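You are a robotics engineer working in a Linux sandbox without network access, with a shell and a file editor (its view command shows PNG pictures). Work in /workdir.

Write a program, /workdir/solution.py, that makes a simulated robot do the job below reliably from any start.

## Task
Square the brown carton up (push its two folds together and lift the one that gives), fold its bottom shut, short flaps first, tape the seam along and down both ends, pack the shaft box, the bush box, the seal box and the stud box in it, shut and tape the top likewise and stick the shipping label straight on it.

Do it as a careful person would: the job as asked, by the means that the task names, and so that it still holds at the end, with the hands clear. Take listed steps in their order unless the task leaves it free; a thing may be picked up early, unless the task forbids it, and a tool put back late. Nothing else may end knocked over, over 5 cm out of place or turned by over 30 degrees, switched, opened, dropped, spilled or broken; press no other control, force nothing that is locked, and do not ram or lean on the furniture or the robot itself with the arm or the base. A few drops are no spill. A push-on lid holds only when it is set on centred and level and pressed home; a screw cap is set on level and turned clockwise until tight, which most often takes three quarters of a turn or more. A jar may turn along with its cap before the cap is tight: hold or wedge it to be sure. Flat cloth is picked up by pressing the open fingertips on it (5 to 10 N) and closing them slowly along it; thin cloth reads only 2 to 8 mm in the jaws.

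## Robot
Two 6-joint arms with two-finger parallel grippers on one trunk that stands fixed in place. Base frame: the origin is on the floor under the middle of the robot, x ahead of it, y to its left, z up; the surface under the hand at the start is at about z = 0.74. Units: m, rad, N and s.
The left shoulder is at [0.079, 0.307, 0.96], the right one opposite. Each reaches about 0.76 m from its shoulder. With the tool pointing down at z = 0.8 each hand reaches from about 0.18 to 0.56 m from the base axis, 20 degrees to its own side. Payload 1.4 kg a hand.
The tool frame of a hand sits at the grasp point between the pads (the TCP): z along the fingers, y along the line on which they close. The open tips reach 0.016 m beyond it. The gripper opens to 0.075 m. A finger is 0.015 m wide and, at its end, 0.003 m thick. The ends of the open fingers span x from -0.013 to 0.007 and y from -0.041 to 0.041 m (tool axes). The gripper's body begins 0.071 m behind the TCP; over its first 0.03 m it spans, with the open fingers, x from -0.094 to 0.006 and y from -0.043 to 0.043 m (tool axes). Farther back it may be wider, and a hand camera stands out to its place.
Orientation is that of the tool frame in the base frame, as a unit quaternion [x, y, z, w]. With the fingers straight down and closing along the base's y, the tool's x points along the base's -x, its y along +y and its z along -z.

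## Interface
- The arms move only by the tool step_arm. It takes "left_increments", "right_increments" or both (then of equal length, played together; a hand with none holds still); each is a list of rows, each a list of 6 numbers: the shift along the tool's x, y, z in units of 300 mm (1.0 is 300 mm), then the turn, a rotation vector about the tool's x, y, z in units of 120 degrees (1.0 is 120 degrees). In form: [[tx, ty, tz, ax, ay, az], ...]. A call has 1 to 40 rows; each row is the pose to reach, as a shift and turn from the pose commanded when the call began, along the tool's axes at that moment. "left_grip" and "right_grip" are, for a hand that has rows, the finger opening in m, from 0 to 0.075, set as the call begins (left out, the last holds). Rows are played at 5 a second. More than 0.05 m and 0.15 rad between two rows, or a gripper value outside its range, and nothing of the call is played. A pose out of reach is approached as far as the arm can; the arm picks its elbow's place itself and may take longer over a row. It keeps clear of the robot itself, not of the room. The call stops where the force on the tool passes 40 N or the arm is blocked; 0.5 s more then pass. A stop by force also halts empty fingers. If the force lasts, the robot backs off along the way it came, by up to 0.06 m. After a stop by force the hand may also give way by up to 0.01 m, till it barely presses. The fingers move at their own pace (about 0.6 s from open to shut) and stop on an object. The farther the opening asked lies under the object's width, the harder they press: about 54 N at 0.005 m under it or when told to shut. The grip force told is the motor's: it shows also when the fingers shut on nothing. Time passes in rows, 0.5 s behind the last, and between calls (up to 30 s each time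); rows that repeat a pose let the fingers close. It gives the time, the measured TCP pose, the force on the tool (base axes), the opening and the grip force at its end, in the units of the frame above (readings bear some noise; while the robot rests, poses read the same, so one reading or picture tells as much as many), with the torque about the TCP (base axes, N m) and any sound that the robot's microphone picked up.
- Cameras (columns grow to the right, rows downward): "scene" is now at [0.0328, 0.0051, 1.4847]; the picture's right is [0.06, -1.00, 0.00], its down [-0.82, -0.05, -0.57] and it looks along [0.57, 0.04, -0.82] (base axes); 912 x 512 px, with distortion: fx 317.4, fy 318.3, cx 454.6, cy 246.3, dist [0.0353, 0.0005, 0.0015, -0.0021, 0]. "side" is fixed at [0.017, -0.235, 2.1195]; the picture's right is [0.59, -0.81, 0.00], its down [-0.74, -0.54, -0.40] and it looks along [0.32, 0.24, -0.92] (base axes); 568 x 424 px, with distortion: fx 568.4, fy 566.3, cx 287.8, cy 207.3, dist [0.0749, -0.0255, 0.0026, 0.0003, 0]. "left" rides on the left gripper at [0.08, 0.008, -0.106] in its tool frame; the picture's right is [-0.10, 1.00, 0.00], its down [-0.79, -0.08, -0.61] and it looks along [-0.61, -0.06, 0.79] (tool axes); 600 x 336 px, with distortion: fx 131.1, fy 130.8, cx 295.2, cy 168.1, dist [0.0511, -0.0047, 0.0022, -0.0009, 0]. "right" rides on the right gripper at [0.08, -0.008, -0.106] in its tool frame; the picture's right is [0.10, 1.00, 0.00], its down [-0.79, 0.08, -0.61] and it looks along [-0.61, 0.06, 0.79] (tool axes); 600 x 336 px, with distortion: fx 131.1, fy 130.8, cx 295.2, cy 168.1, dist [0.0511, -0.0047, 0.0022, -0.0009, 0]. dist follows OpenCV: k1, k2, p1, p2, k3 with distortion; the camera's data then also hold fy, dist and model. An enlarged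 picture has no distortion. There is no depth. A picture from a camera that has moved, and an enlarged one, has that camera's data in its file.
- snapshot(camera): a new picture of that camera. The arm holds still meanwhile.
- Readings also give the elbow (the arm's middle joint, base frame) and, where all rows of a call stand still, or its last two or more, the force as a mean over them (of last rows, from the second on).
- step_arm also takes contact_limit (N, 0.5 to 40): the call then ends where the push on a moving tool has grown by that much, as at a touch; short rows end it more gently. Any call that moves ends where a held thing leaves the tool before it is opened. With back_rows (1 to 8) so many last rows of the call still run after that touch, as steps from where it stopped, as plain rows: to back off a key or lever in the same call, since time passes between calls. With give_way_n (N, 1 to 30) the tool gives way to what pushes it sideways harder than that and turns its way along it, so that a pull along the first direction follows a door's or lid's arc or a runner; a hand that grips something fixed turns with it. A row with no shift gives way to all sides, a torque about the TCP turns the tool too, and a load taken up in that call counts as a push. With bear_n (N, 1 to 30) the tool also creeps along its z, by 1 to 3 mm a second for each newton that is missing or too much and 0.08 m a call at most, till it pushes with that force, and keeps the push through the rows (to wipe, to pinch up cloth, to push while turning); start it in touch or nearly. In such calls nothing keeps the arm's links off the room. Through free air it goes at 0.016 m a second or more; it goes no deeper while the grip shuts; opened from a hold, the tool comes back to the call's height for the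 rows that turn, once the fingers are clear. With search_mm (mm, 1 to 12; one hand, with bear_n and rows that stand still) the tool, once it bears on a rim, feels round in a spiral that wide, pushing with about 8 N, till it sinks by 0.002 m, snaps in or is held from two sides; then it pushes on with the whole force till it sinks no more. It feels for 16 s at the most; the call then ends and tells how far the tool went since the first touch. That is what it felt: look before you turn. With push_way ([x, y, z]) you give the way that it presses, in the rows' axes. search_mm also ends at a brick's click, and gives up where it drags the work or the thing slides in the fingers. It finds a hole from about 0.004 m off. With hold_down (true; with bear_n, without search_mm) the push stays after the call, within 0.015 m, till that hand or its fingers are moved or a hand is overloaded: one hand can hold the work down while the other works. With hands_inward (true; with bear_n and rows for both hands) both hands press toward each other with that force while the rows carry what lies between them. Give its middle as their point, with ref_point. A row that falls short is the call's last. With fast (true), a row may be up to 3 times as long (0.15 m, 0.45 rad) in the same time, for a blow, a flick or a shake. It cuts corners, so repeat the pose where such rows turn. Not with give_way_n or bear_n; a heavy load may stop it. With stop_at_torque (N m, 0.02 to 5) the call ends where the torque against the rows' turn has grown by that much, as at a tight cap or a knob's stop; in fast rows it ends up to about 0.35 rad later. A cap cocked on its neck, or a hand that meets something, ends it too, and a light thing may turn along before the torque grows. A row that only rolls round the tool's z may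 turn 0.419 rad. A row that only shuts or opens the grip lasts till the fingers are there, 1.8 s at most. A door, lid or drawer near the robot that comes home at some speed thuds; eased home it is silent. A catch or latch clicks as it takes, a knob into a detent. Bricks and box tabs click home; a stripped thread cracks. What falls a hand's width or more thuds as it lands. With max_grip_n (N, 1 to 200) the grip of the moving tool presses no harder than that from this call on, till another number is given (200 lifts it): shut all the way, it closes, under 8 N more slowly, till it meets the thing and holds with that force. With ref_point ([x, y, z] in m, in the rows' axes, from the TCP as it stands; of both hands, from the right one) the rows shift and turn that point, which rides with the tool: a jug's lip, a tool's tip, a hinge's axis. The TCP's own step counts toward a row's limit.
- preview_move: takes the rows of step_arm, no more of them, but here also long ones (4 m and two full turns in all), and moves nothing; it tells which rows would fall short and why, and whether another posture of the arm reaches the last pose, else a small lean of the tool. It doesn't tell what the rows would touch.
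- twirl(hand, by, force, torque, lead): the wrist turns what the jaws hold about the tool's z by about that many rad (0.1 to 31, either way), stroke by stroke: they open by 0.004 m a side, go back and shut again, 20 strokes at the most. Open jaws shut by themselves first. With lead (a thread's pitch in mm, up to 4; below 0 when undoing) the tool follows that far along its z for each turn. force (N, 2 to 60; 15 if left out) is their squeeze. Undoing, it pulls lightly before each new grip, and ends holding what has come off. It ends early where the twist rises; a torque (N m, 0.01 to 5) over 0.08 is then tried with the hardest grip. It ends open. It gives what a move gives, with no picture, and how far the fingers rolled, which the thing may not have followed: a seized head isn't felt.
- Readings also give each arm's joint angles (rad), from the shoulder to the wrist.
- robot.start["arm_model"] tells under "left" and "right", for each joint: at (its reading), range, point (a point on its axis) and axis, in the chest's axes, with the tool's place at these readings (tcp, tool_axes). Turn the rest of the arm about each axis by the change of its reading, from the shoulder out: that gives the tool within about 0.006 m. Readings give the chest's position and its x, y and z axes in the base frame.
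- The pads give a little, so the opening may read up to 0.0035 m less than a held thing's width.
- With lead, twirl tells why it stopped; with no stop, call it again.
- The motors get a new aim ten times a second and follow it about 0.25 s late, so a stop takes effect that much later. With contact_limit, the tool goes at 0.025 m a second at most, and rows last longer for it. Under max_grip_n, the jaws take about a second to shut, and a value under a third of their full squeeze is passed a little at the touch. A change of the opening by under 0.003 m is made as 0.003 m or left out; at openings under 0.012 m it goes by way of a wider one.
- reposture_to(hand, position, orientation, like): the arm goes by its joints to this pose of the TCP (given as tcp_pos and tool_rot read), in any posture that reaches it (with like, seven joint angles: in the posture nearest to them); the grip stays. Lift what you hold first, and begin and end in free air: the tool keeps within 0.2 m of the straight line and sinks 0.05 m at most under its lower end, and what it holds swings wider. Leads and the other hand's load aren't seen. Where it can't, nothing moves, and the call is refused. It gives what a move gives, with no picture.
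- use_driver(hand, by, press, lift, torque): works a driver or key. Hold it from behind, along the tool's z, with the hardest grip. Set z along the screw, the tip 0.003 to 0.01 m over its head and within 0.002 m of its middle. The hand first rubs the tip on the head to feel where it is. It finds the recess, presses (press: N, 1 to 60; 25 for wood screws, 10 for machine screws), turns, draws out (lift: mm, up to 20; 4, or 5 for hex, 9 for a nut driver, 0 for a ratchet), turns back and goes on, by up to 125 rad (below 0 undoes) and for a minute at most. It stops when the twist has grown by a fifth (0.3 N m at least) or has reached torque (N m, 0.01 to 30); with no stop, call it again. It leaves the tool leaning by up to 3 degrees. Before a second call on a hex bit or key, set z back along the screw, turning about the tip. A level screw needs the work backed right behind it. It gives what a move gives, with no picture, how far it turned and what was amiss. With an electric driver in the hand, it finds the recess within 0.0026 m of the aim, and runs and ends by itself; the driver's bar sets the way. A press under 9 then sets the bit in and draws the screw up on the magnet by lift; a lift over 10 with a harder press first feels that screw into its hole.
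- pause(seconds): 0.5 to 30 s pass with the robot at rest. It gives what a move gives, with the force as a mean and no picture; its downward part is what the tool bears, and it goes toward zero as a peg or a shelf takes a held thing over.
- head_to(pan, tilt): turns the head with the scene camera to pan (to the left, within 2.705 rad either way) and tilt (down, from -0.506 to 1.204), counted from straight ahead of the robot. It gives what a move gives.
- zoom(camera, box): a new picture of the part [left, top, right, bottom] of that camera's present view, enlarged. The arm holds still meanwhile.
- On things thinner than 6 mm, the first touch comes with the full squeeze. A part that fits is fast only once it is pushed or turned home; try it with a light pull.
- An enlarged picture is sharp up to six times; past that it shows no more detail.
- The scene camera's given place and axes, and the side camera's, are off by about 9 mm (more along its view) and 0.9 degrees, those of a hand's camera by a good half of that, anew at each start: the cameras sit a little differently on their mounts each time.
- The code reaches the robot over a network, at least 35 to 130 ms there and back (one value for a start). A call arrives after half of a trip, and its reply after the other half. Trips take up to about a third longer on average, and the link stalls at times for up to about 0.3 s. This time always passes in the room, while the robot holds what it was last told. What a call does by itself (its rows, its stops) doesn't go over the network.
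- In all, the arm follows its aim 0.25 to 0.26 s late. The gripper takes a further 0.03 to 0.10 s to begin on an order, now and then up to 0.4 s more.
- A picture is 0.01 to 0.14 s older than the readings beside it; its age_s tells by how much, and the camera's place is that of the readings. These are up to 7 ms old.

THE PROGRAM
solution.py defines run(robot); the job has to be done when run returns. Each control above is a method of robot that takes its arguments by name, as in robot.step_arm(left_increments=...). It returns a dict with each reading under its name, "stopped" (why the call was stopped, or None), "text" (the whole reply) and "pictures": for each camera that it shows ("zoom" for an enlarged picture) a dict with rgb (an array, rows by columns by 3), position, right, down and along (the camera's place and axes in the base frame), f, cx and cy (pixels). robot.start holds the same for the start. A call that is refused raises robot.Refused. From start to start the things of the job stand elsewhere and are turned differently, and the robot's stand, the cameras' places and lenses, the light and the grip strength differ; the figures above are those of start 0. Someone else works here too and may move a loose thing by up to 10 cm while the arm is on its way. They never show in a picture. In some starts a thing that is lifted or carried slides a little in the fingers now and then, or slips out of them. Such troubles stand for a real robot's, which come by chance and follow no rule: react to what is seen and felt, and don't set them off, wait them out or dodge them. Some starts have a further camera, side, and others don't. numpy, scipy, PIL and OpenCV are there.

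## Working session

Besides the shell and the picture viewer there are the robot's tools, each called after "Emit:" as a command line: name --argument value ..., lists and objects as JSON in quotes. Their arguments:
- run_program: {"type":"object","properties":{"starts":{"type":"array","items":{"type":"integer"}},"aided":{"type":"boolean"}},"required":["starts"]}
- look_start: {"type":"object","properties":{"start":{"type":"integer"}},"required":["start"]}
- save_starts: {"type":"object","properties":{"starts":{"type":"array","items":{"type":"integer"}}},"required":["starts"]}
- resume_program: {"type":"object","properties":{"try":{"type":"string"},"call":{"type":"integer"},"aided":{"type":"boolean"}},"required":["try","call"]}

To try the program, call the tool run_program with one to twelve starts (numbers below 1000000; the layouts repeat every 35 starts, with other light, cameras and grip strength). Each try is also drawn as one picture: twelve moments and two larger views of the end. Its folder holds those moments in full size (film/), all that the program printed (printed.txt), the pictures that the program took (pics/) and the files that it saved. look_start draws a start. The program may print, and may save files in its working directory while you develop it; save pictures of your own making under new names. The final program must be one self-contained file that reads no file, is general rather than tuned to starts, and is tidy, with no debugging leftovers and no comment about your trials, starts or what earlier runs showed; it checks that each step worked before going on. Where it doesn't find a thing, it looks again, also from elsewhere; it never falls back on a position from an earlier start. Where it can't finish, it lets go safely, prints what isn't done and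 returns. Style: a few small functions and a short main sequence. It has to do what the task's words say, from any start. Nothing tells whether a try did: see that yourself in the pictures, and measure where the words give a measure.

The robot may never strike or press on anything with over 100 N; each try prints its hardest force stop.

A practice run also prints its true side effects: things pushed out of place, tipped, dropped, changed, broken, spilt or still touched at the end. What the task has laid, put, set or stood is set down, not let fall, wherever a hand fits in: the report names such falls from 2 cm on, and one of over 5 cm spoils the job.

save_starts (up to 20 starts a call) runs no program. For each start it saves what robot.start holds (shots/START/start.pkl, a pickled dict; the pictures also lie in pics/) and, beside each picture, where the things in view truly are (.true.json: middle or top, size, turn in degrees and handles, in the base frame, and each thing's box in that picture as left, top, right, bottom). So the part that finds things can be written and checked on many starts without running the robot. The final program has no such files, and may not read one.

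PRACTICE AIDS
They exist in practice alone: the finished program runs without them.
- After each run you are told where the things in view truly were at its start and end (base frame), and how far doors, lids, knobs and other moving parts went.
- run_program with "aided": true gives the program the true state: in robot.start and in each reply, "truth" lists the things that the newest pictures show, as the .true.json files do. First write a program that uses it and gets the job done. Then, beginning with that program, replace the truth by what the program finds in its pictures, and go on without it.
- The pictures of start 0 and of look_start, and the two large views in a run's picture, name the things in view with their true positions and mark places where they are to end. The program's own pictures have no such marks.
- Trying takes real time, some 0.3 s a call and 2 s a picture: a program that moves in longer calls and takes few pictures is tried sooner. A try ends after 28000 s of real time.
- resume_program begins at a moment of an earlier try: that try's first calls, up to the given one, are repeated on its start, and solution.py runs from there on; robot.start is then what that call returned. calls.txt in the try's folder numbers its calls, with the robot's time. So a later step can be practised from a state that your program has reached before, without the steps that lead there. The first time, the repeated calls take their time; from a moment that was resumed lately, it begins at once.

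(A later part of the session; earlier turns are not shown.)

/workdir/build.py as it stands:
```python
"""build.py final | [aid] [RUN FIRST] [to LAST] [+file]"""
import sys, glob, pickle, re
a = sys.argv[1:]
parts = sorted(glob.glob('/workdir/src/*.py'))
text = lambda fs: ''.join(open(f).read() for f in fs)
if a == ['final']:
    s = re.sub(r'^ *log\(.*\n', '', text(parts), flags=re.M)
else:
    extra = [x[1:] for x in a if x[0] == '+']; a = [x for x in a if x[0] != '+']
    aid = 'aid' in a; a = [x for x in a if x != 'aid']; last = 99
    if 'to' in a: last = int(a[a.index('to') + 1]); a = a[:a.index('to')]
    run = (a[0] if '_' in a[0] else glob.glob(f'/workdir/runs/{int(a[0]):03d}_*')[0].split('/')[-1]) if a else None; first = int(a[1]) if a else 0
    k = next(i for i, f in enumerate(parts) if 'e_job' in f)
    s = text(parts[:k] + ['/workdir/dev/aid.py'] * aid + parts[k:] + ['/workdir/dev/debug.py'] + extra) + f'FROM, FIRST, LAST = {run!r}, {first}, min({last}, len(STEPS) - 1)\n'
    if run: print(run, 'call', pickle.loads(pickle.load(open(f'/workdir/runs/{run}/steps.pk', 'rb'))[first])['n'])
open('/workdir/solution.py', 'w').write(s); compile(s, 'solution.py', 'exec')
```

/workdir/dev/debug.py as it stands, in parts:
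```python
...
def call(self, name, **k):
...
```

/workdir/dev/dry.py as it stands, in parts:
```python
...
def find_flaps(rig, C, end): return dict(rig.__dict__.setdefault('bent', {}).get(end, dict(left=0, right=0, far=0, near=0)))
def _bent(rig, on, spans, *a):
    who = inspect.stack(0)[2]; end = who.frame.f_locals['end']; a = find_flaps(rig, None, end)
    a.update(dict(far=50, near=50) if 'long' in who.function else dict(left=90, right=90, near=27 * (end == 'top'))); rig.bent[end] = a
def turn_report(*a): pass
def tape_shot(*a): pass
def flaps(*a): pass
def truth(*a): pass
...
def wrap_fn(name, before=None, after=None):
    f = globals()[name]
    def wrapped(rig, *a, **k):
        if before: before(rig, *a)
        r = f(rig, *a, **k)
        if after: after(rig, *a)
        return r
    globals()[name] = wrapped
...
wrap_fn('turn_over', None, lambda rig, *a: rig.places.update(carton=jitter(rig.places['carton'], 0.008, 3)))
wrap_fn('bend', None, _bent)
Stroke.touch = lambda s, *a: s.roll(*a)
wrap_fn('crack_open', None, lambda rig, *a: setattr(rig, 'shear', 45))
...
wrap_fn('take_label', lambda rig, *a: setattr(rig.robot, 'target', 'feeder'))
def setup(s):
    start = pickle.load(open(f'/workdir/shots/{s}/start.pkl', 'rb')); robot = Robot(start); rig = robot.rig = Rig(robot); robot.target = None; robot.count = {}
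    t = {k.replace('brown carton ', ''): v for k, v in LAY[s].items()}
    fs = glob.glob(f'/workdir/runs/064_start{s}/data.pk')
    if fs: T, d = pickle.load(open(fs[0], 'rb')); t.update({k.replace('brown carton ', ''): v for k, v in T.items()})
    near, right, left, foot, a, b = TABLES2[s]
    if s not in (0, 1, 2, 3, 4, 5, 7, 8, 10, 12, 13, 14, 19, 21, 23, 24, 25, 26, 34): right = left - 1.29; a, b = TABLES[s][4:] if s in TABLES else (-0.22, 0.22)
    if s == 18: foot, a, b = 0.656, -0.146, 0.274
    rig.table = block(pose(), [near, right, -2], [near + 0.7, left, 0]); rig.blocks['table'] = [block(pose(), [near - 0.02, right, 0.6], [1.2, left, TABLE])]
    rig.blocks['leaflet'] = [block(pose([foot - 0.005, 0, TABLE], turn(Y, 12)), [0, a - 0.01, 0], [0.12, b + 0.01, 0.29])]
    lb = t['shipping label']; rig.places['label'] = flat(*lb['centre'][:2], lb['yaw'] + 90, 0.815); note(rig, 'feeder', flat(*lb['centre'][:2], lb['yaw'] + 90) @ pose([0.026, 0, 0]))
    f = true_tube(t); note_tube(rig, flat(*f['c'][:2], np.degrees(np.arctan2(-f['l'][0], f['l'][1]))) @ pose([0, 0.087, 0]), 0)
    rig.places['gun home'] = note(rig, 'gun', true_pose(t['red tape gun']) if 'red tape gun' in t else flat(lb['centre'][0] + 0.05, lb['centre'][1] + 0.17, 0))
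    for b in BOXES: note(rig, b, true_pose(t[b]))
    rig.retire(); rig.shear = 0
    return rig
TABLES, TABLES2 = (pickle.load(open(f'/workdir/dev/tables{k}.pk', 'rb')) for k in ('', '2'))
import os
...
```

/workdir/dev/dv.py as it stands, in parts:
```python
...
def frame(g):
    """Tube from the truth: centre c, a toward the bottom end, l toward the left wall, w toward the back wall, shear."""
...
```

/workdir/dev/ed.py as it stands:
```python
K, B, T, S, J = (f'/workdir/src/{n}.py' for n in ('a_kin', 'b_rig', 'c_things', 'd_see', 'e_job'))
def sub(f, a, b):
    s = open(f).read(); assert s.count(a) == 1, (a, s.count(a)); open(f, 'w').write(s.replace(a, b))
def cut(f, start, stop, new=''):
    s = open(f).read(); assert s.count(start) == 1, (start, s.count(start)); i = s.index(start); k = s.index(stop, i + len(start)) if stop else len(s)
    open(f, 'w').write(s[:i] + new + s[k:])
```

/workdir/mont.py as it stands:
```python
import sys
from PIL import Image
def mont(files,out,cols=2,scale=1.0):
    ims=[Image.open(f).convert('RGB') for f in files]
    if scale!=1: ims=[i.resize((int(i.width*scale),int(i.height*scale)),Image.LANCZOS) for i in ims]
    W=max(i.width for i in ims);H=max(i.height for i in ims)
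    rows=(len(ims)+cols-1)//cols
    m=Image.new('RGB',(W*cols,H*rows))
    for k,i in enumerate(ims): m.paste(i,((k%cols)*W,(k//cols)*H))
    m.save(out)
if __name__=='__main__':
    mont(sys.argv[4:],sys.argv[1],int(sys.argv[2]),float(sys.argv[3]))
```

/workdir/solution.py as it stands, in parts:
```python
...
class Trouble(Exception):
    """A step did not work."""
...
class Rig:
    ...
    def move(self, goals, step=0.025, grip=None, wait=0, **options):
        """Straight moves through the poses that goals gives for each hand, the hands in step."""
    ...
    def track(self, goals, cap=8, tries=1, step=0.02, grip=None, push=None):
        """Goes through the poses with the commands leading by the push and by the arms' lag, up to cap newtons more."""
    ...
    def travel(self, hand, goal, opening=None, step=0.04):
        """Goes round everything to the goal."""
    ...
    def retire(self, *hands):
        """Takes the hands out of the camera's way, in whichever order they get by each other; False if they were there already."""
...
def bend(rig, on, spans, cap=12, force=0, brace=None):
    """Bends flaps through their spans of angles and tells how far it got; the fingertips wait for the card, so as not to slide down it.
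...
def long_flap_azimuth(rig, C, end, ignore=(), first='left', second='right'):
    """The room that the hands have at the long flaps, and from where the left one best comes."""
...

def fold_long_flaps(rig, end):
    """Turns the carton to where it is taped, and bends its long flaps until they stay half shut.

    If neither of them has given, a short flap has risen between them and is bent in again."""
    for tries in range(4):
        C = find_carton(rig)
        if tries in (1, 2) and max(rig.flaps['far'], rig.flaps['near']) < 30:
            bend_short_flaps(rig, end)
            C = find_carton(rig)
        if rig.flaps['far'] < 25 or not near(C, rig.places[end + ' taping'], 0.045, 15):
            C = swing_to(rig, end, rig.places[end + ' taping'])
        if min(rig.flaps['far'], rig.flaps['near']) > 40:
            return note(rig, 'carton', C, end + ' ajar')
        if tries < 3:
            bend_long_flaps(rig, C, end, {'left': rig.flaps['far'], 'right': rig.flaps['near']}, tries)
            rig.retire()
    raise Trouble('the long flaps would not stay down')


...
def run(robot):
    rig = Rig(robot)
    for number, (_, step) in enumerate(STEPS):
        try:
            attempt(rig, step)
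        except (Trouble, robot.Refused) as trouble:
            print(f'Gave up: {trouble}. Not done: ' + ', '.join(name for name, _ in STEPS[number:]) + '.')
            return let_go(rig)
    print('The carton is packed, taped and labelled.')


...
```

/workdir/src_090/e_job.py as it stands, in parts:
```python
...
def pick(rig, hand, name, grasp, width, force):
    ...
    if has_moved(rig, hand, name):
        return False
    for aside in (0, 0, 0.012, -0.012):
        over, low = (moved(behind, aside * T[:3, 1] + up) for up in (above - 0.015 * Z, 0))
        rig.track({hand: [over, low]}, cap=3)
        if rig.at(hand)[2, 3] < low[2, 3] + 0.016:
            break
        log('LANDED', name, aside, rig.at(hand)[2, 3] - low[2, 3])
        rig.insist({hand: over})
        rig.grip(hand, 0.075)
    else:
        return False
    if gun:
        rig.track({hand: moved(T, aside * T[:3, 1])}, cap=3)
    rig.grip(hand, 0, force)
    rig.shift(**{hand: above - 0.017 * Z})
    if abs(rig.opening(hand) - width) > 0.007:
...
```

```bash
cd /workdir && sed -i 's/        rig.insist({hand: over})$/        rig.insist({hand: over}, 0.02)/' src/e_job.py && python3 build.py final && python3 - <<'E'
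import ast,sys
src=open('solution.py').read(); t=ast.parse(src)
defs={}
for n in ast.walk(t):
    if isinstance(n,ast.FunctionDef): defs.setdefault(n.name,[]).append(n)
meth={m.name for c in ast.walk(t) if isinstance(c,ast.ClassDef) for m in c.body if isinstance(m,ast.FunctionDef)}
for n in ast.walk(t):
    if isinstance(n,ast.Call):
        name=n.func.id if isinstance(n.func,ast.Name) else n.func.attr if isinstance(n.func,ast.Attribute) and isinstance(n.func.value,(ast.Name,ast.Attribute)) and ast.unparse(n.func.value) in('rig','self','self.rig','stroke','view') else None
        if name in defs and not any(isinstance(a,ast.Starred) for a in n.args) and not any(k.arg is None for k in n.keywords):
            ok=False
            for d in defs[name]:
                a=[x.arg for x in d.args.args]; a=a[1:] if a[:1]==['self'] else a
                req=a[:len(a)-len(d.args.defaults)]; given=a[:len(n.args)]+[k.arg for k in n.keywords]
                ok|=all(r in given for r in req) and (len(n.args)<=len(a) or d.args.vararg is not None)
            if not ok: print('ARITY',n.lineno,ast.unparse(n)[:100])
E
echo ---200; sed -n '/^== 6/,$p' runs/090_start200/o.txt | grep -v "^ bend" | cut -c1-130 | head -24; sed -n '/^== 6/,$p' runs/090_start200/o.txt | grep "^ bend" | head -40 | tr -d '\n'; echo; echo ---203; sed -n '/^== 13/,$p' runs/090_start203/o.txt | cut -c1-130 | awk '/^ bend/{printf "%s",$0;next}{print}' | head -40; echo ---210; sed -n '/^== 13/,$p' runs/090_start210/o.txt | cut -c1-130 | awk '/^ bend/{printf "%s",$0;next}{print}' | head -50; grep lowered runs/090_start210/o.txt runs/090_start204/o.txt; ls runs/090_start201/film | tail -3; python3 mont.py v/a.png 2 0.8 runs/090_start200/retry377.png runs/090_start200/fail6.png runs/090_start203/retry610.png runs/090_start209/fail1.png
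```

```text
---200
== 6 folding the long bottom flaps: call 200 t 368 cpu 44 real 1272
   match [  0.438   0.003  -1.477   1.913  89.53  108.224   1.711   1.674] 0.77 1.0 bottom folded @201
   match [  0.417  -0.081  51.295  -3.52   95.419 102.47    2.506   2.315] 0.88 0.96 bottom folded @216
astray 0.004744303002461037
   match [  0.471  -0.011  54.457  -4.093  94.168 104.31   53.284   3.484] 0.8 1.0 bottom folded @245
   match [ 0.432 -0.08  45.309  0.099 89.95  -2.966 54.026 33.141] 0.59 0.22 bottom folded @260
   match [  0.431  -0.081  52.535  -4.561  93.869 102.005  53.179   1.232] 0.88 1.0 bottom folded @262
   match [  0.482   0.018  52.792  -3.801  96.969 104.033  54.722   3.09 ] 0.88 1.0 bottom folded @286
   match [ 0.446 -0.076 54.574 -0.326 89.892 89.952 68.983 54.355] 0.72 0.23 bottom folded @301
   match [  0.435  -0.073  53.801  -4.211  94.201 102.84   54.116   0.872] 0.87 1.0 bottom folded @303
   match [  0.437  -0.095  48.746   0.     90.    -12.     54.     54.   ] 0.88 0.21 bottom folded @317
   match [  0.427  -0.088  50.547  -4.086  93.713 102.747  54.469   0.38 ] 0.88 1.0 bottom folded @319
   match [  0.483   0.011  54.299  -3.311  96.515 104.431  54.536   3.299] 0.86 1.0 bottom folded @343
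   match [  0.446  -0.082  48.92    0.115  90.    -12.     51.     54.   ] 0.72 0.2 bottom folded @358
   match [  0.438  -0.074  51.903  -3.917  94.17  102.024  54.373   1.222] 0.88 1.0 bottom folded @360
   match [  0.446  -0.09   52.      0.     90.    -12.     66.     54.   ] 0.56 0.2 bottom folded @375
   match [  0.43   -0.087  51.066  -4.391  94.224 102.352  54.675   1.211] 0.87 1.0 bottom folded @377
RETRY 377 the long flaps would not stay down None
   match [  0.429  -0.088  50.875  -4.455  94.092 103.144  54.429   1.246] 0.87 1.0 bottom folded @379
   match [  0.479  -0.016  54.19   -4.064  94.213 104.185  54.278   3.754] 0.82 1.0 bottom folded @404
   match [ 0.446 -0.09  52.971  0.    90.    90.    54.    54.   ] 0.69 0.23 bottom folded @419
   match [  0.432  -0.087  50.898  -4.432  94.313 102.258  54.488   0.786] 0.86 1.0 bottom folded @421
   match [  0.483   0.012  55.649  -4.067  96.265 103.869  53.049   3.715] 0.89 1.0 bottom folded @445
   match [  0.435  -0.098  51.321  -0.098  89.994 -12.005  53.972  56.831] 0.6 0.23 bottom folded @459
 bend -2 4 bend 12 7 bend 24 2 bend 38 5 bend 52 3 bend 66 0 bend 80 0 bend 88 1 bend -3 1 bend 11 0 bend 25 3 bend 39 -22 bend 53 4 bend 67 1 bend 81 2 bend 88 6 bend 88 3 bend 48 3 bend 62 4 bend 76 -2 bend 88 1 bend -4 2 bend 10 -1 bend 24 5 bend 38 3 bend 52 -26 bend 66 6 bend 80 0 bend 88 -2 bend 49 2 bend 63 3 bend 77 -2 bend 88 1 bend -5 4 bend 9 1 bend 23 5 bend 37 2 bend 51 -26 bend 65 7 bend 78 -1
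---203
== 13 folding the short top flaps: call 483 t 836 cpu 84 real 3226
   match [ 0.464  0.094  6.001  1.458 -0.025  1.699  0.193  2.663] 0.74 0.84 top open @484
 bend -5 -1 bend 9 8 bend 21 15 bend 26 17 bend 29 17 bend 32 20 bend 32 20 bend 32 20 bend 32 20   match [0.455 0.087 9.218 1.759 2.458 3.554 0.996 4.054] 0.7 1.0 top folded @500
   match [  0.455   0.089   8.411   3.136 109.314   2.931   0.085 -13.162] 0.66 1.0 top folded @517
 bend 109 5 bend 97 3 bend -5 7 bend 8 -5 bend 22 3 bend 36 1 bend 50 -3 bend 64 -3 bend 78 -3 bend 92 -2 bend 106 3 bend 120 8 bend 132 -1 bend 146 -1   match [ 0.503 -0.004  9.863  1.456 -6.036 28.972 21.027 -5.655] 0.57 0.66 top folded @537
   match [ 0.496  0.007  1.833  1.827 94.965 20.653 -0.068 -3.118] 0.74 1.0 top folded @557
   match [  0.432   0.087  14.541   1.257 102.819  20.52    0.04   -3.04 ] 0.72 0.99 top folded @572
astray -0.0010209563790459508
 bend 103 -5 bend 97 -2 bend 11 -2 bend 25 2 bend 39 2 bend 53 2 bend 67 1 bend 81 0 bend 95 2 bend 109 4 bend 123 0 bend 137 2 bend 146 4   match [  0.433   0.087  14.303   0.911 -10.437  13.751   0.195  58.309] 0.71 0.83 top folded @591
   match [ 0.439  0.086 14.732  1.677 -1.21  94.971  0.869 48.747] 0.92 1.0 top folded @610
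RETRY 610 the short flaps would not stay in None
   match [ 0.439  0.086 14.757  1.903 -1.175 94.285  0.735 50.281] 0.9 1.0 top folded @612
 bend 94 5 bend 97 0 bend -5 0 bend 9 3 bend 23 0 bend 37 -2 bend 51 0 bend 65 0 bend 79 -2 bend 93 5 bend 107 10 bend 117 14  STOP 628 stopped in row 1 (left hand): the force on the tool passed its limit at 40 N (the readings are from  []
 bend 123 10 bend 133 -11 bend 146 -2   match [ 0.479 -0.031 13.946  1.397  4.06  88.036  2.898 27.227] 0.97 0.65 top folded @633
REGRIP (-1, 0.06, 62) 0.0243
   match [  0.479  -0.177 -19.76    1.274  -9.708  95.49    1.579  25.745] 0.79 1.0 top folded @658
RETRY 658 a place is out of reach None
   match [  0.478  -0.177 -19.714   1.341  -8.804  95.193   1.438  26.229] 0.83 1.0 top folded @660
    C, angles = on_station(rig) if end == 'bottom' else on_bench(rig), rig.flaps
                                                        ~~~~~~~~^^^^^
  File "solution.py", line 1858, in on_bench
    return rig.places['carton'] if rate_bench(rig, rig.places['carton']) > 0.003 else swing_to(rig, 'top', rig.places['bench'])
                                                                                      ~~~~~~~~^^^^^^^^^^^^^^^^^^^^^^^^^^^^^^^^^
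  File "solution.py", line 1842, in swing_to
    take_flap(rig, C, end, hold, angles[hold[0]])
    ~~~~~~~~~^^^^^^^^^^^^^^^^^^^^^^^^^^^^^^^^^^^^
  File "solution.py", line 1726, in take_flap
    rig.travel('left', pinch(C, end, hold, angle, 0.04), 0.07)
    ~~~~~~~~~~^^^^^^^^^^^^^^^^^^^^^^^^^^^^^^^^^^^^^^^^^^^^^^^^
  File "solution.py", line 438, in travel
    raise Trouble('a place is out of reach')
<run_path>.Trouble: a place is out of reach

---210
== 13 folding the short top flaps: call 557 t 946 cpu 86 real 3712
   match [ 0.409  0.122 19.645  0.727 -0.675  1.877  1.869  0.309] 0.77 0.85 top open @558
 bend -5 0 bend 9 3 bend 23 7 bend 36 4 bend 50 2 bend 64 2 bend 78 2 bend 92 3 bend 106 4 bend 120 3 bend 134 9 bend 144 14 bend 146 16 bend 146 17 bend 146 17 bend 146 17 bend 146 16 bend 146 16 bend 146 14 bend 146 15 bend 146 16 bend 146 16 bend 146 16 bend 146 15 bend 146 16 bend 146 16   match [ 0.408  0.122 19.235  0.516 70.994 95.533  1.698 -1.169] 0.86 0.8 top folded @590
   match [  0.418   0.124  19.515   2.076  73.082 102.186   1.817  13.927] 0.87 1.0 top folded @609
 bend 63 -1 bend 77 -1 bend 91 4 bend 105 7 bend 118 1 bend 132 8 bend 144 16 bend 146 17 bend 146 16 bend 146 16 bend 146 16 bend 146 16 bend 146 16 bend 146 16 bend 146 16 bend 146 17 bend 146 17 bend 146 16   match [ 0.417  0.124 19.725  0.539 70.969 84.193  1.069 12.965] 0.77 0.8 top folded @633
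   match [ 0.425  0.12  18.537  2.281 80.535 97.337  1.619 21.24 ] 0.91 1.0 top folded @652
== 14 folding the long top flaps: call 652 t 1170 cpu 94 real 4762
   match [ 0.425  0.12  18.652  2.187 83.07  99.075  1.484 21.661] 0.92 1.0 top folded @653
   match [ 0.479 -0.002 61.066  1.006 78.15  91.002  1.714 21.124] 0.92 0.98 top folded @668
astray -0.002748439619245341
 bend -3 6 bend 11 14 bend 17 17 bend 20 17 bend 23 19 bend 24 20 bend 24 20 bend 24 20 bend 25 19 bend 16 52 bend 16 46 bend 16 45 bend 16 45  STOP 688 stopped in row 10 (right hand): the force on the tool passed its limit at 40 N (the readings are fro []
   match [ 0.603  0.142  9.121  0.623 82.896 89.782  2.903 20.595] 0.92 1.0 top folded @695
   match [ 0.423  0.125 17.179  0.813 90.322 89.994  2.387 19.811] 0.9 0.78 top folded @710
 bend 70 0 bend 84 1 bend 98 3 bend 112 3 bend 126 9 bend 137 13 bend 144 13 bend 146 15 bend 146 16 bend 146 16 bend 146 17 bend 146 17 bend 146 17 bend 146 17 bend 146 16 bend 146 16 bend 146 14   match [ 0.424  0.123 17.462  0.016 76.539 12.163  2.462 50.522] 0.86 0.79 top folded @733
  STOP 747 None ["row 1 (row 1: the arm can't take that pose from this posture; short by 0.0 m and 0.087 rad)"]
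   match [ 0.424  0.125 17.399  2.155 84.218 91.604  0.858 27.067] 0.93 1.0 top folded @755
   match [ 0.475 -0.002 60.608  1.035 80.016 90.361  0.563 27.1  ] 0.93 0.98 top folded @770
astray -0.002564941285704697
 bend -4 3 bend 10 10 bend 19 16 bend 23 16 bend 27 18 bend 29 18 bend 31 19 bend 32 19 bend 33 19 bend 35 19 bend 36 19 bend 37 18 bend 39 18 bend 40 18 bend 42 18 bend 44 18 bend 45 18 bend 47 18 bend 49 17 bend 22 39 bend 22 33 bend 22 32 bend 22 30   match [ 0.462 -0.025 61.604 -0.246 86.    91.464  5.225 52.478] 0.95 1.0 top folded @805
   match [ 0.48  -0.004 60.525 -0.432 85.612 91.814  3.964 52.391] 0.92 0.97 top folded @820
astray -0.0003407915238728687
 bend 47 2 bend 61 2 bend 75 1 bend 88 4 bend -1 1 bend 13 1 bend 27 2 bend 41 -1 bend 55 1 bend 69 -2 bend 83 1 bend 88 1   match [ 0.48  -0.004 60.337 -0.624 85.323 90.123 54.128 53.605] 0.95 1.0 top folded @844
== 15 taping the top: call 844 t 1512 cpu 111 real 5978
   match [  0.375  -0.509 137.5  ] 0.88 1.0 gun @845
   match [  0.382  -0.516 135.5  ] 0.96 0.82 gun @847
   match [ 0.479 -0.005 60.369 -0.186 83.935 90.478 53.501 54.043] 0.96 1.0 top folded @853
hold 0.0013650645099943268 [  0.872  -0.473 -11.482] 
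   match [ 0.479 -0.004 60.336  0.599 98.896 39.86  88.758 85.362] 0.94 0.63 top folded @861
   match [ 0.477 -0.003 60.171  1.609] 0.94 0.62 top shut @862
roll (-0.16, 0.03, -3) (0, 0)  est [   6. -163.   35.] pull [ 0.2  0.  -0.5] 
   roller 0.76 [-1. -2. -0.]
roll (-0.163, -0.064, -3) (0, 0)  est [   6. -164.  -60.] pull [ 0.3 -0.1 -0.5] 
roll (-0.163, -0.064, -3) (0, 0)  est [   6. -163.  -63.] pull [ 0.2 -0.1 -0.5] 
roll (-0.1365, -0.064, -3) (7, 0)  est [  -1. -122.  -73.] pull [0.4 0.3 0.2] rip
roll (-0.1365, np.float64(-0.08197455057898065), -3) (7, 0)  est [   7. -135.  -81.] pull [-0.1 -0.   0.5] rip
roll (-0.1365, -0.04, -3) (7, 0)  est [   6. -135.  -43.] pull [-1.   0.1  1.3] p, snap, rip
roll (-0.1365, -0.016, -3) (7, 0)  est [   5. -135.  -18.] pull [-1.3  0.1  1.7] snap, riprip
roll (-0.1365, 0.028, -3) (0, 0)  est [  -0. -136.   29.] pull [-1.1  0.   1.5] p, ripriprip
   roller 0.79 [-5.  2. -3.]
roll (-0.109, 0.028, -3) (0, 0)  est [   1. -111.   31.] pull [-0.9  0.1  1.1] p, ripriprip
roll (-0.109, 0.028, -3) (0, 0)  est [  -0. -111.   29.] pull [-0.7  0.2  1. ] p, ripriprip
roll (-0.109, 0, -3) (0, 0)  est [   1. -110.    7.] pull [ 0.1  0.  -0.1] p, ripriprip
roll (-0.109, 0.0125, -3) (0, -7)  est [  -4. -106.    1.] pull [ 0.6  0.  -0.7] p, ripriprip
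roll (-0.109, 0.0125, -3) (0, -7)  est [  -4. -107.   11.] pull [ 1.8 -0.1 -0.7] p, ripriprip
   roller 0.77 [-3.  0. -1.]
roll (-0.08, 0.0125, -6) (0, -7)  est [  5. -90.  13.] pull [0.  0.5 1.3] ripripriprip
TIME CAP
runs/090_start210/o.txt:lowered shaft box 0.036 0.004299999999999962
runs/090_start210/o.txt:lowered bush box -0.036 0.009800000000000022
runs/090_start210/o.txt:lowered seal box 0.033 0.022099154720770613
runs/090_start210/o.txt:lowered seal box 0.026000000000000002 0.006799154720770631
runs/090_start210/o.txt:lowered stud box -0.036 0.020014802698548932
runs/090_start210/o.txt:lowered stud box -0.043 0.018414802698548997
runs/090_start204/o.txt:lowered shaft box 0.036 0.008499999999999943
runs/090_start204/o.txt:lowered bush box -0.036 0.013499999999999948
runs/090_start204/o.txt:lowered seal box 0.033 0.03544251221402183
runs/090_start204/o.txt:lowered seal box 0.026000000000000002 0.03654251221402182
runs/090_start204/o.txt:lowered stud box -0.036 0.03881480269854897
runs/090_start204/o.txt:lowered stud box -0.043 0.038414802698549015
09_983s.png
10_1149s.png
11_1386s.png
```

View /workdir/v/a.png

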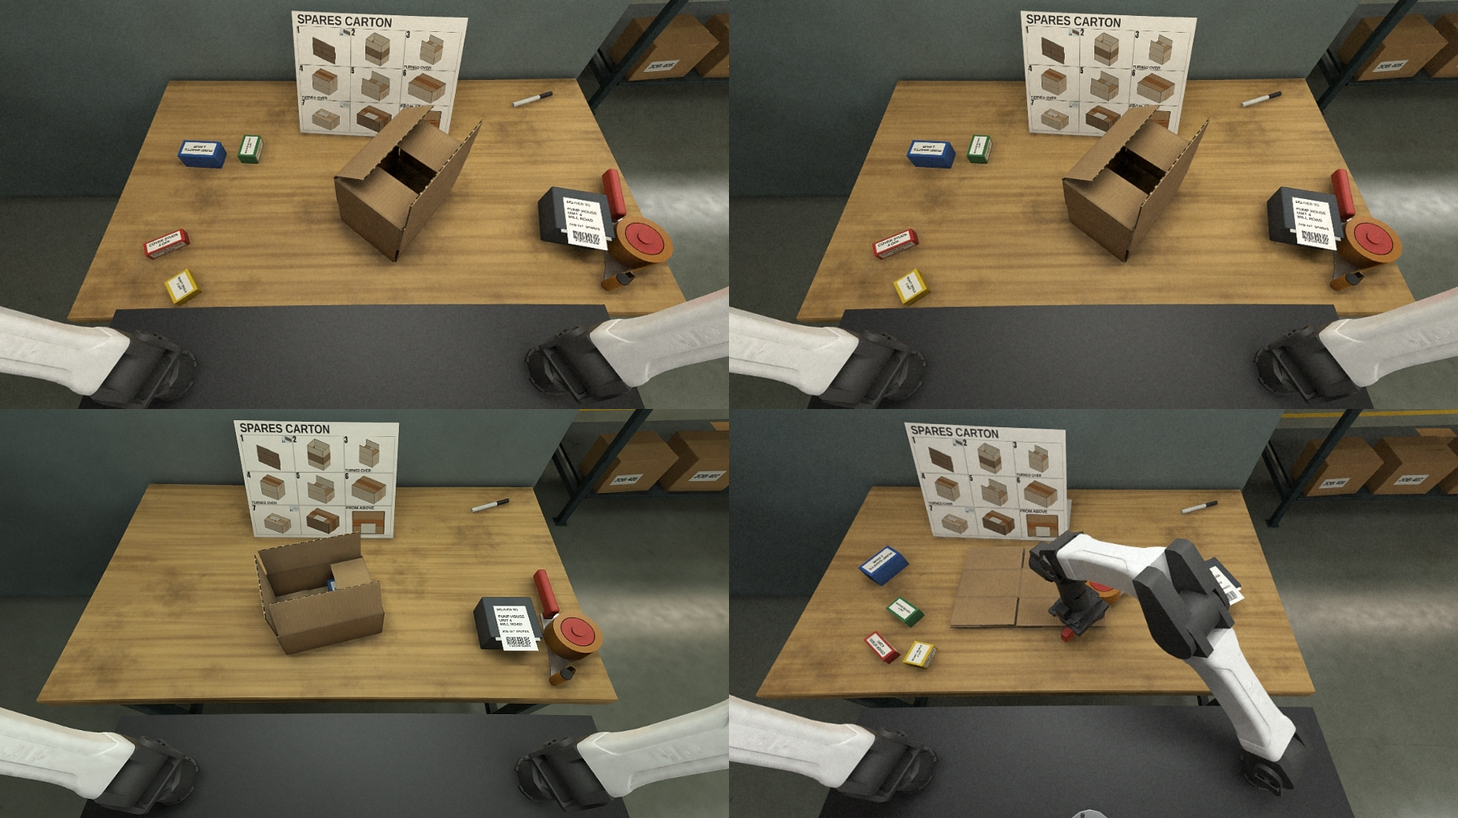

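View /workdir/runs/090_start205/film.png

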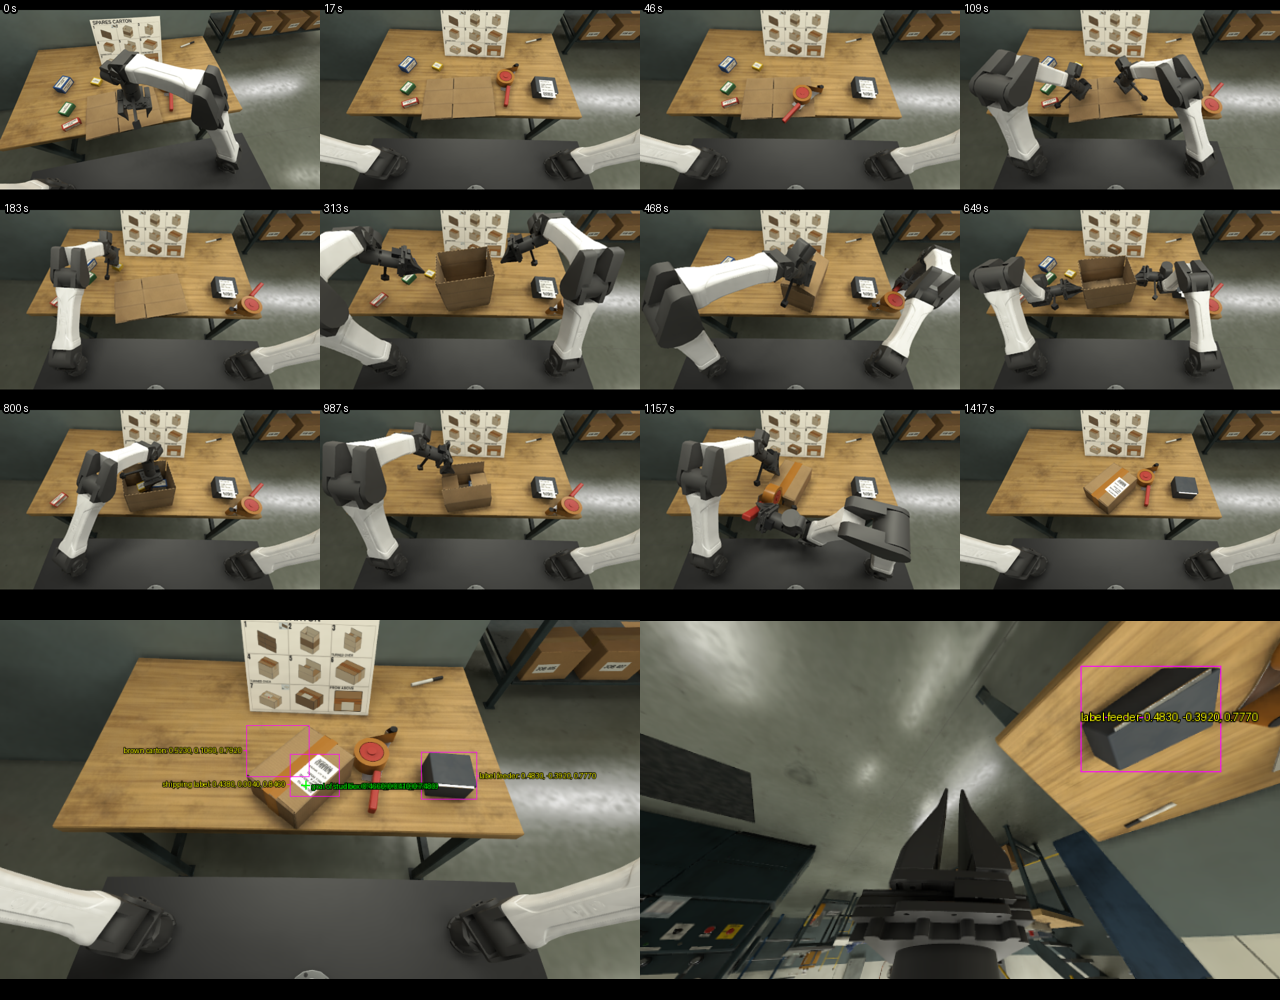

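```bash
cd /workdir && cat > /tmp/e3.py <<'E'
exec(open('/workdir/dev/ed.py').read())
sub(J, '''def fold_long_flaps(rig, end):
''', '''def bend_near_flap(rig, C, end, angle):
    """Bends the near long flap alone, with the left fingertip as a stop on the far wall."""
    on, azimuth = partial(long_flap, C, end), long_flap_azimuth(rig, C, end)[1]
    beside, stop = (on('left', 0, out, azimuth, -0.01) for out in (0.035, 0))
    rig.travel('right', on('right', angle, 0.035), 0.04)
    rig.travel('left', beside, 0)
    rig.track({'left': stop, 'right': on('right', angle, 0.015)}, cap=3)
    bend(rig, on, {'right': (angle - 5, 88)}, 7, 4.5, ('left', stop, 0))
    rig.call('pause', seconds=4)
    rig.move({'right': [on('right', a) for a in (75, 62, 50)] + [on('right', 35, 0.05)], 'left': [stop] + [beside] * 3}, 0.02)


def fold_long_flaps(rig, end):
''')
sub(J, '''is bent in again."""
    for tries in range(4):''', '''is bent in again."""
    for tries in range(5):''')
sub(J, '''tries)
            rig.retire()
    raise Trouble('the long flaps would not stay down')''', '''tries)
        elif tries == 3 and rig.flaps['far'] > 40:
            bend_near_flap(rig, C, end, rig.flaps['near'])
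        else:
            break
        rig.retire()
    raise Trouble('the long flaps would not stay down')''')
sub(J, '''        except (Trouble, robot.Refused) as trouble:
            print(f'Gave up''', '''        except Exception as trouble:
            print(f'Gave up''')
E
python3 /tmp/e3.py && python3 build.py final && cp solution.py final_091.py && python3 - <<'E'
s=open('/workdir/dev/dry.py').read()
s=s.replace("def setup(s):", """def _bent(rig, on, spans, *a):
    who = inspect.stack(0)[2]; end = who.frame.f_locals['end']; a = find_flaps(rig, None, end)
    a.update(dict(far=50) if 'long' in who.function else dict(near=50) if 'near' in who.function else dict(left=90, right=90, near=27 * (end == 'top'))); rig.bent[end] = a
    if 'near' in who.function: print('near flap alone', end)
wrap_fn('bend', None, _bent)
def setup(s):""").replace("wrap_fn('bend', None, _bent)\nStroke", "Stroke")
open('/workdir/dev/dry2.py','w').write(s)
E
(timeout 200 python3 dev/dry2.py 1 14 25 12 > /tmp/d1.txt 2>&1 &); (timeout 200 python3 dev/dry2.py 1 14 18 3 > /tmp/d2.txt 2>&1 &)
sed -i "s/^T0, CAP = time.time(), .*/T0, CAP = time.time(), 330/" dev/debug.py && python3 build.py to 1 && python3 -c "exec(open('solution.py').read())" && python3 mont.py v/b.png 3 0.62 $(for s in 201 202 204 206 207 208 211; do ls runs/090_start$s/film/11_*; done)
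```

```text
(no output)
```

View /workdir/v/b.png

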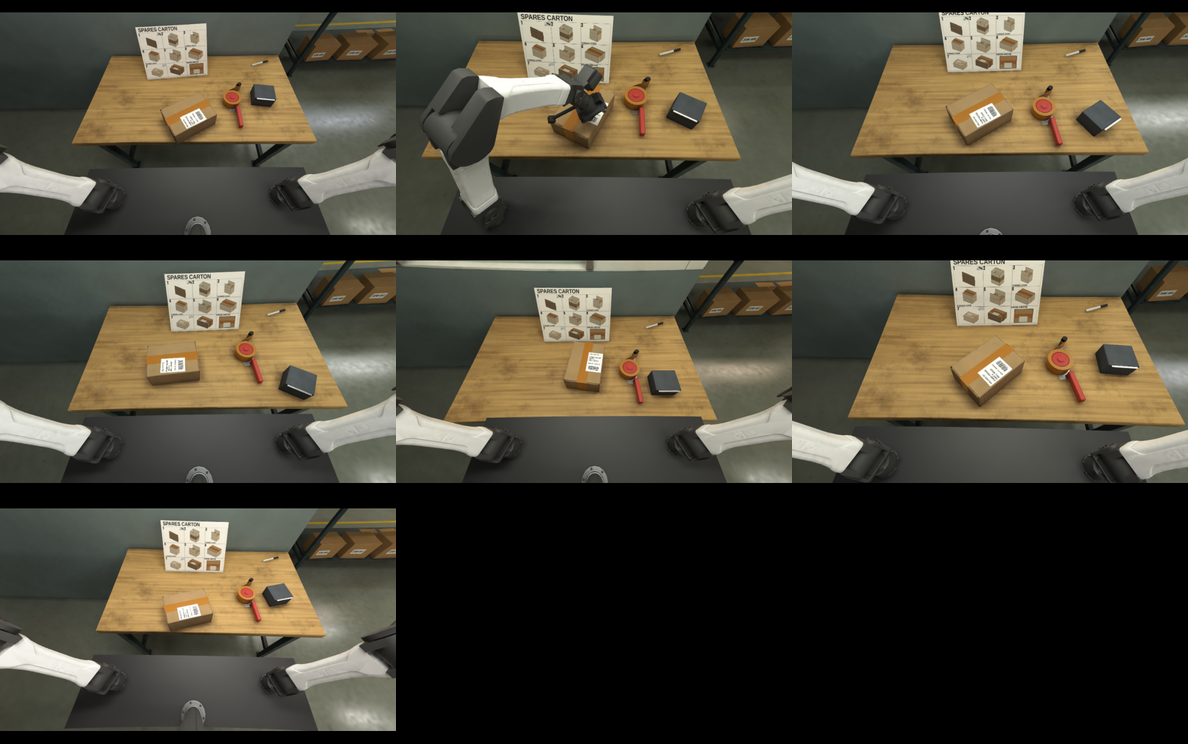

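Emit:
run_program --starts '[209,165]' --aided false

```text
start 209: the program ran to its end; ended at 93 s after 64 calls; force stops 0; side effects: none; picture: runs/091_start209/film.png
truly, at the start (base frame, m): shaft box middle [0.573, 0.582, 0.765], turned 147.0 degrees; brown carton inside top [0.473, 0.244, 0.828], turned -88.0 degrees; bush box middle [0.428, 0.486, 0.757], turned -124.0 degrees; seal box middle [0.309, 0.415, 0.753], turned -13.0 degrees; stud box middle [0.33, 0.513, 0.754], turned 50.0 degrees; shipping label middle [0.47, -0.333, 0.815], turned -62.0 degrees; brown carton back bottom flap middle [0.428, 0.073, 0.752], turned to 0.0 degrees (shut 90.0, open 0.0); brown carton right bottom flap middle [0.433, 0.038, 0.745], turned to -0.0 degrees (shut 90.0, open 0.0); red tape gun middle [0.394, -0.146, 0.769], turned 0.0 degrees; brown carton back wall middle [0.522, 0.075, 0.752], turned to 178.0 degrees (shut 90.0, open 0.0); brown carton front bottom flap middle [0.423, 0.243, 0.742], turned to 0.0 degrees (shut 90.0, open 0.0); brown carton left bottom flap middle [0.426, 0.278, 0.749], turned to 0.0 degrees (shut 90.0, open 0.0); brown carton back top flap middle [0.616, 0.078, 0.752], turned to 0.0 degrees (shut 90.0, open 0.0); brown carton left wall middle [0.516, 0.28, 0.749], turned to 2.0 degrees (shut 90.0, open 0.0); label feeder middle [0.493, -0.321, 0.777], turned -62.0 degrees
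truly, at the end (base frame, m): brown carton middle [0.519, 0.245, 0.742], turned -89.0 degrees; shaft box middle [0.573, 0.582, 0.765], turned 147.0 degrees; brown carton inside top [0.474, 0.244, 0.829], turned -89.0 degrees; bush box middle [0.428, 0.486, 0.757], turned -124.0 degrees; seal box middle [0.309, 0.415, 0.753], turned -13.0 degrees; stud box middle [0.33, 0.513, 0.754], turned 50.0 degrees; shipping label middle [0.47, -0.333, 0.815], turned -62.0 degrees; red tape gun middle [0.437, -0.466, 0.769], turned 178.0 degrees; label feeder middle [0.493, -0.321, 0.777], turned -62.0 degrees; paint marker middle [0.841, -0.372, 0.747], turned -70.0 degrees
truly, parts that move: brown carton back bottom flap turns from 90 (shut) to 0 (open) degrees: 0 at the start, 0 to 0.4 on the way, 0.4 at the end; brown carton right bottom flap turns from 90 (shut) to 0 (open) degrees: -0 at the start, -0 to -0 on the way, 0 at the end; brown carton back wall turns from 90 (shut) to 0 (open) degrees: 178 at the start, 178 to 178 on the way, 178 at the end; brown carton front bottom flap turns from 90 (shut) to 0 (open) degrees: 0 at the start, 0 to 0 on the way, -0 at the end; brown carton left bottom flap turns from 90 (shut) to 0 (open) degrees: 0 at the start, 0 to 0 on the way, 0 at the end; brown carton back top flap turns from 90 (shut) to 0 (open) degrees: 0 at the start, 0 to 0 on the way, 0 at the end; brown carton left wall turns from 90 (shut) to 0 (open) degrees: 2 at the start, 2 to 2 on the way, 2 at the end; brown carton front top flap turns from 90 (shut) to 0 (open) degrees: 0 at the start, 0 to 0 on the way, -0 at the end

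start 165: the program ran to its end; ended at 68 s after 52 calls; force stops 0; side effects: none; picture: runs/091_start165/film.png
truly, at the start (base frame, m): brown carton middle [0.394, 0.114, 0.742], turned -89.0 degrees; shaft box middle [0.53, 0.379, 0.765], turned 103.0 degrees; brown carton inside top [0.35, 0.113, 0.828], turned -89.0 degrees; bush box middle [0.416, 0.335, 0.757], turned 81.0 degrees; seal box middle [0.228, 0.384, 0.753], turned -143.0 degrees; stud box middle [0.369, 0.455, 0.754], turned -50.0 degrees; shipping label middle [0.344, -0.486, 0.815], turned -102.0 degrees; brown carton back bottom flap middle [0.304, -0.058, 0.752], turned to 0.0 degrees (shut 90.0, open 0.0); brown carton back wall middle [0.398, -0.056, 0.752], turned to 178.0 degrees (shut 90.0, open 0.0); brown carton front bottom flap middle [0.3, 0.111, 0.742], turned to 0.0 degrees (shut 90.0, open 0.0); brown carton left bottom flap middle [0.304, 0.147, 0.749], turned to 0.0 degrees (shut 90.0, open 0.0); brown carton left wall middle [0.393, 0.149, 0.749], turned to 2.0 degrees (shut 90.0, open 0.0); brown carton back top flap middle [0.492, -0.054, 0.752], turned to 0.0 degrees (shut 90.0, open 0.0); brown carton front top flap middle [0.488, 0.116, 0.742], turned to 0.0 degrees (shut 90.0, open 0.0); brown carton left top flap middle [0.483, 0.151, 0.749], turned to 0.0 degrees (shut 90.0, open 0.0); red tape gun middle [0.444, -0.252, 0.769], turned 19.0 degrees
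truly, at the end (base frame, m): brown carton middle [0.394, 0.114, 0.742], turned -89.0 degrees; shaft box middle [0.53, 0.379, 0.765], turned 103.0 degrees; brown carton inside top [0.35, 0.113, 0.828], turned -89.0 degrees; bush box middle [0.416, 0.335, 0.757], turned 81.0 degrees; seal box middle [0.228, 0.384, 0.753], turned -143.0 degrees; stud box middle [0.369, 0.455, 0.754], turned -50.0 degrees; shipping label middle [0.344, -0.486, 0.815], turned -102.0 degrees; red tape gun middle [0.351, -0.613, 0.769], turned 168.0 degrees; label feeder middle [0.369, -0.491, 0.777], turned -102.0 degrees; paint marker middle [0.791, -0.522, 0.747], turned -70.0 degrees
truly, parts that move: brown carton back bottom flap turns from 90 (shut) to 0 (open) degrees: 0 at the start, 0 to 0.1 on the way, 0.1 at the end; brown carton back wall turns from 90 (shut) to 0 (open) degrees: 178 at the start, 178 to 178 on the way, 178 at the end; brown carton front bottom flap turns from 90 (shut) to 0 (open) degrees: 0 at the start, 0 to 0.2 on the way, 0.2 at the end; brown carton left bottom flap turns from 90 (shut) to 0 (open) degrees: 0 at the start, 0 to 0 on the way, 0 at the end; brown carton left wall turns from 90 (shut) to 0 (open) degrees: 2 at the start, 2 to 2 on the way, 2 at the end; brown carton back top flap turns from 90 (shut) to 0 (open) degrees: 0 at the start, 0 to 0 on the way, 0 at the end; brown carton front top flap turns from 90 (shut) to 0 (open) degrees: 0 at the start, 0 to 0 on the way, 0 at the end; brown carton left top flap turns from 90 (shut) to 0 (open) degrees: 0 at the start, 0 to 0 on the way, 0 at the end
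```

```bash
cd /workdir && cp final_091.py solution.py; cat /tmp/d1.txt /tmp/d2.txt; for s in 209 165; do echo "--- $s"; grep -vE "^   match" runs/091_start$s/o.txt | cut -c1-170 | tail -20; done
```

```text
near flap alone bottom
near flap alone top
25 t 1052 cpu 52 {'gun': 3, 'drag': 2, 'shaf': 2, 'bush': 2, 'stud': 2, 'swin': 2, 'slid': 1, 'seal': 1} (0.42,0.12,5) (0.44,0.00,0) (0.44,0.00,0) (0.42,-0.09,53)  
near flap alone bottom
near flap alone top
12 t 1085 cpu 45 {'gun': 3, 'seal': 2, 'drag': 4, 'shaf': 2, 'bush': 2, 'swin': 2, 'stud': 1} (0.42,0.12,5) (0.43,0.03,5) (0.43,0.03,5) (0.42,-0.09,53)  
near flap alone bottom
near flap alone top
18 t 1029 cpu 45 {'gun': 3, 'shaf': 2, 'drag': 2, 'seal': 2, 'swin': 2, 'bush': 1, 'slid': 1, 'stud': 1} (0.42,0.15,11) (0.44,0.03,4) (0.44,0.03,4) (0.42,-0.09,53)  l body -0.008 slide<slide_box
near flap alone bottom
near flap alone top
3 t 1083 cpu 52 {'gun': 3, 'drag': 2, 'stud': 2, 'seal': 2, 'swin': 2, 'slid': 4, 'shaf': 1, 'bush': 1} (0.44,0.15,9) (0.46,0.00,0) (0.46,0.00,0) (0.45,-0.06,60)  
--- 209
== 0 looking over the table: call 0 t 0 cpu 1 real 0
mount [-0.285  0.233  0.944  0.87   1.108 -0.404] [0.018 0.043 0.088 0.119 0.163 0.201 0.263 0.341 0.451] 
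leaflet 0.708 0.078 0.506
table 0.224 -0.538 0.758
== 1 readying the tape gun: call 22 t 12 cpu 6 real 65
LANDED gun 0 0.03390000000000004
LANDED gun 0 0.041999999999999926
== 2 end: call 64 t 93 real 257
--- 165
== 0 looking over the table: call 0 t 0 cpu 1 real 0
mount [ 0.74  -0.274  0.666  1.133 -0.771 -0.196] [0.002 0.031 0.08  0.127 0.165 0.194 0.249 0.288 0.37 ] 
leaflet 0.668 -0.254 0.174
table 0.192 -0.686 0.61
== 1 readying the tape gun: call 22 t 11 cpu 6 real 63
== 2 end: call 52 t 68 real 216
```

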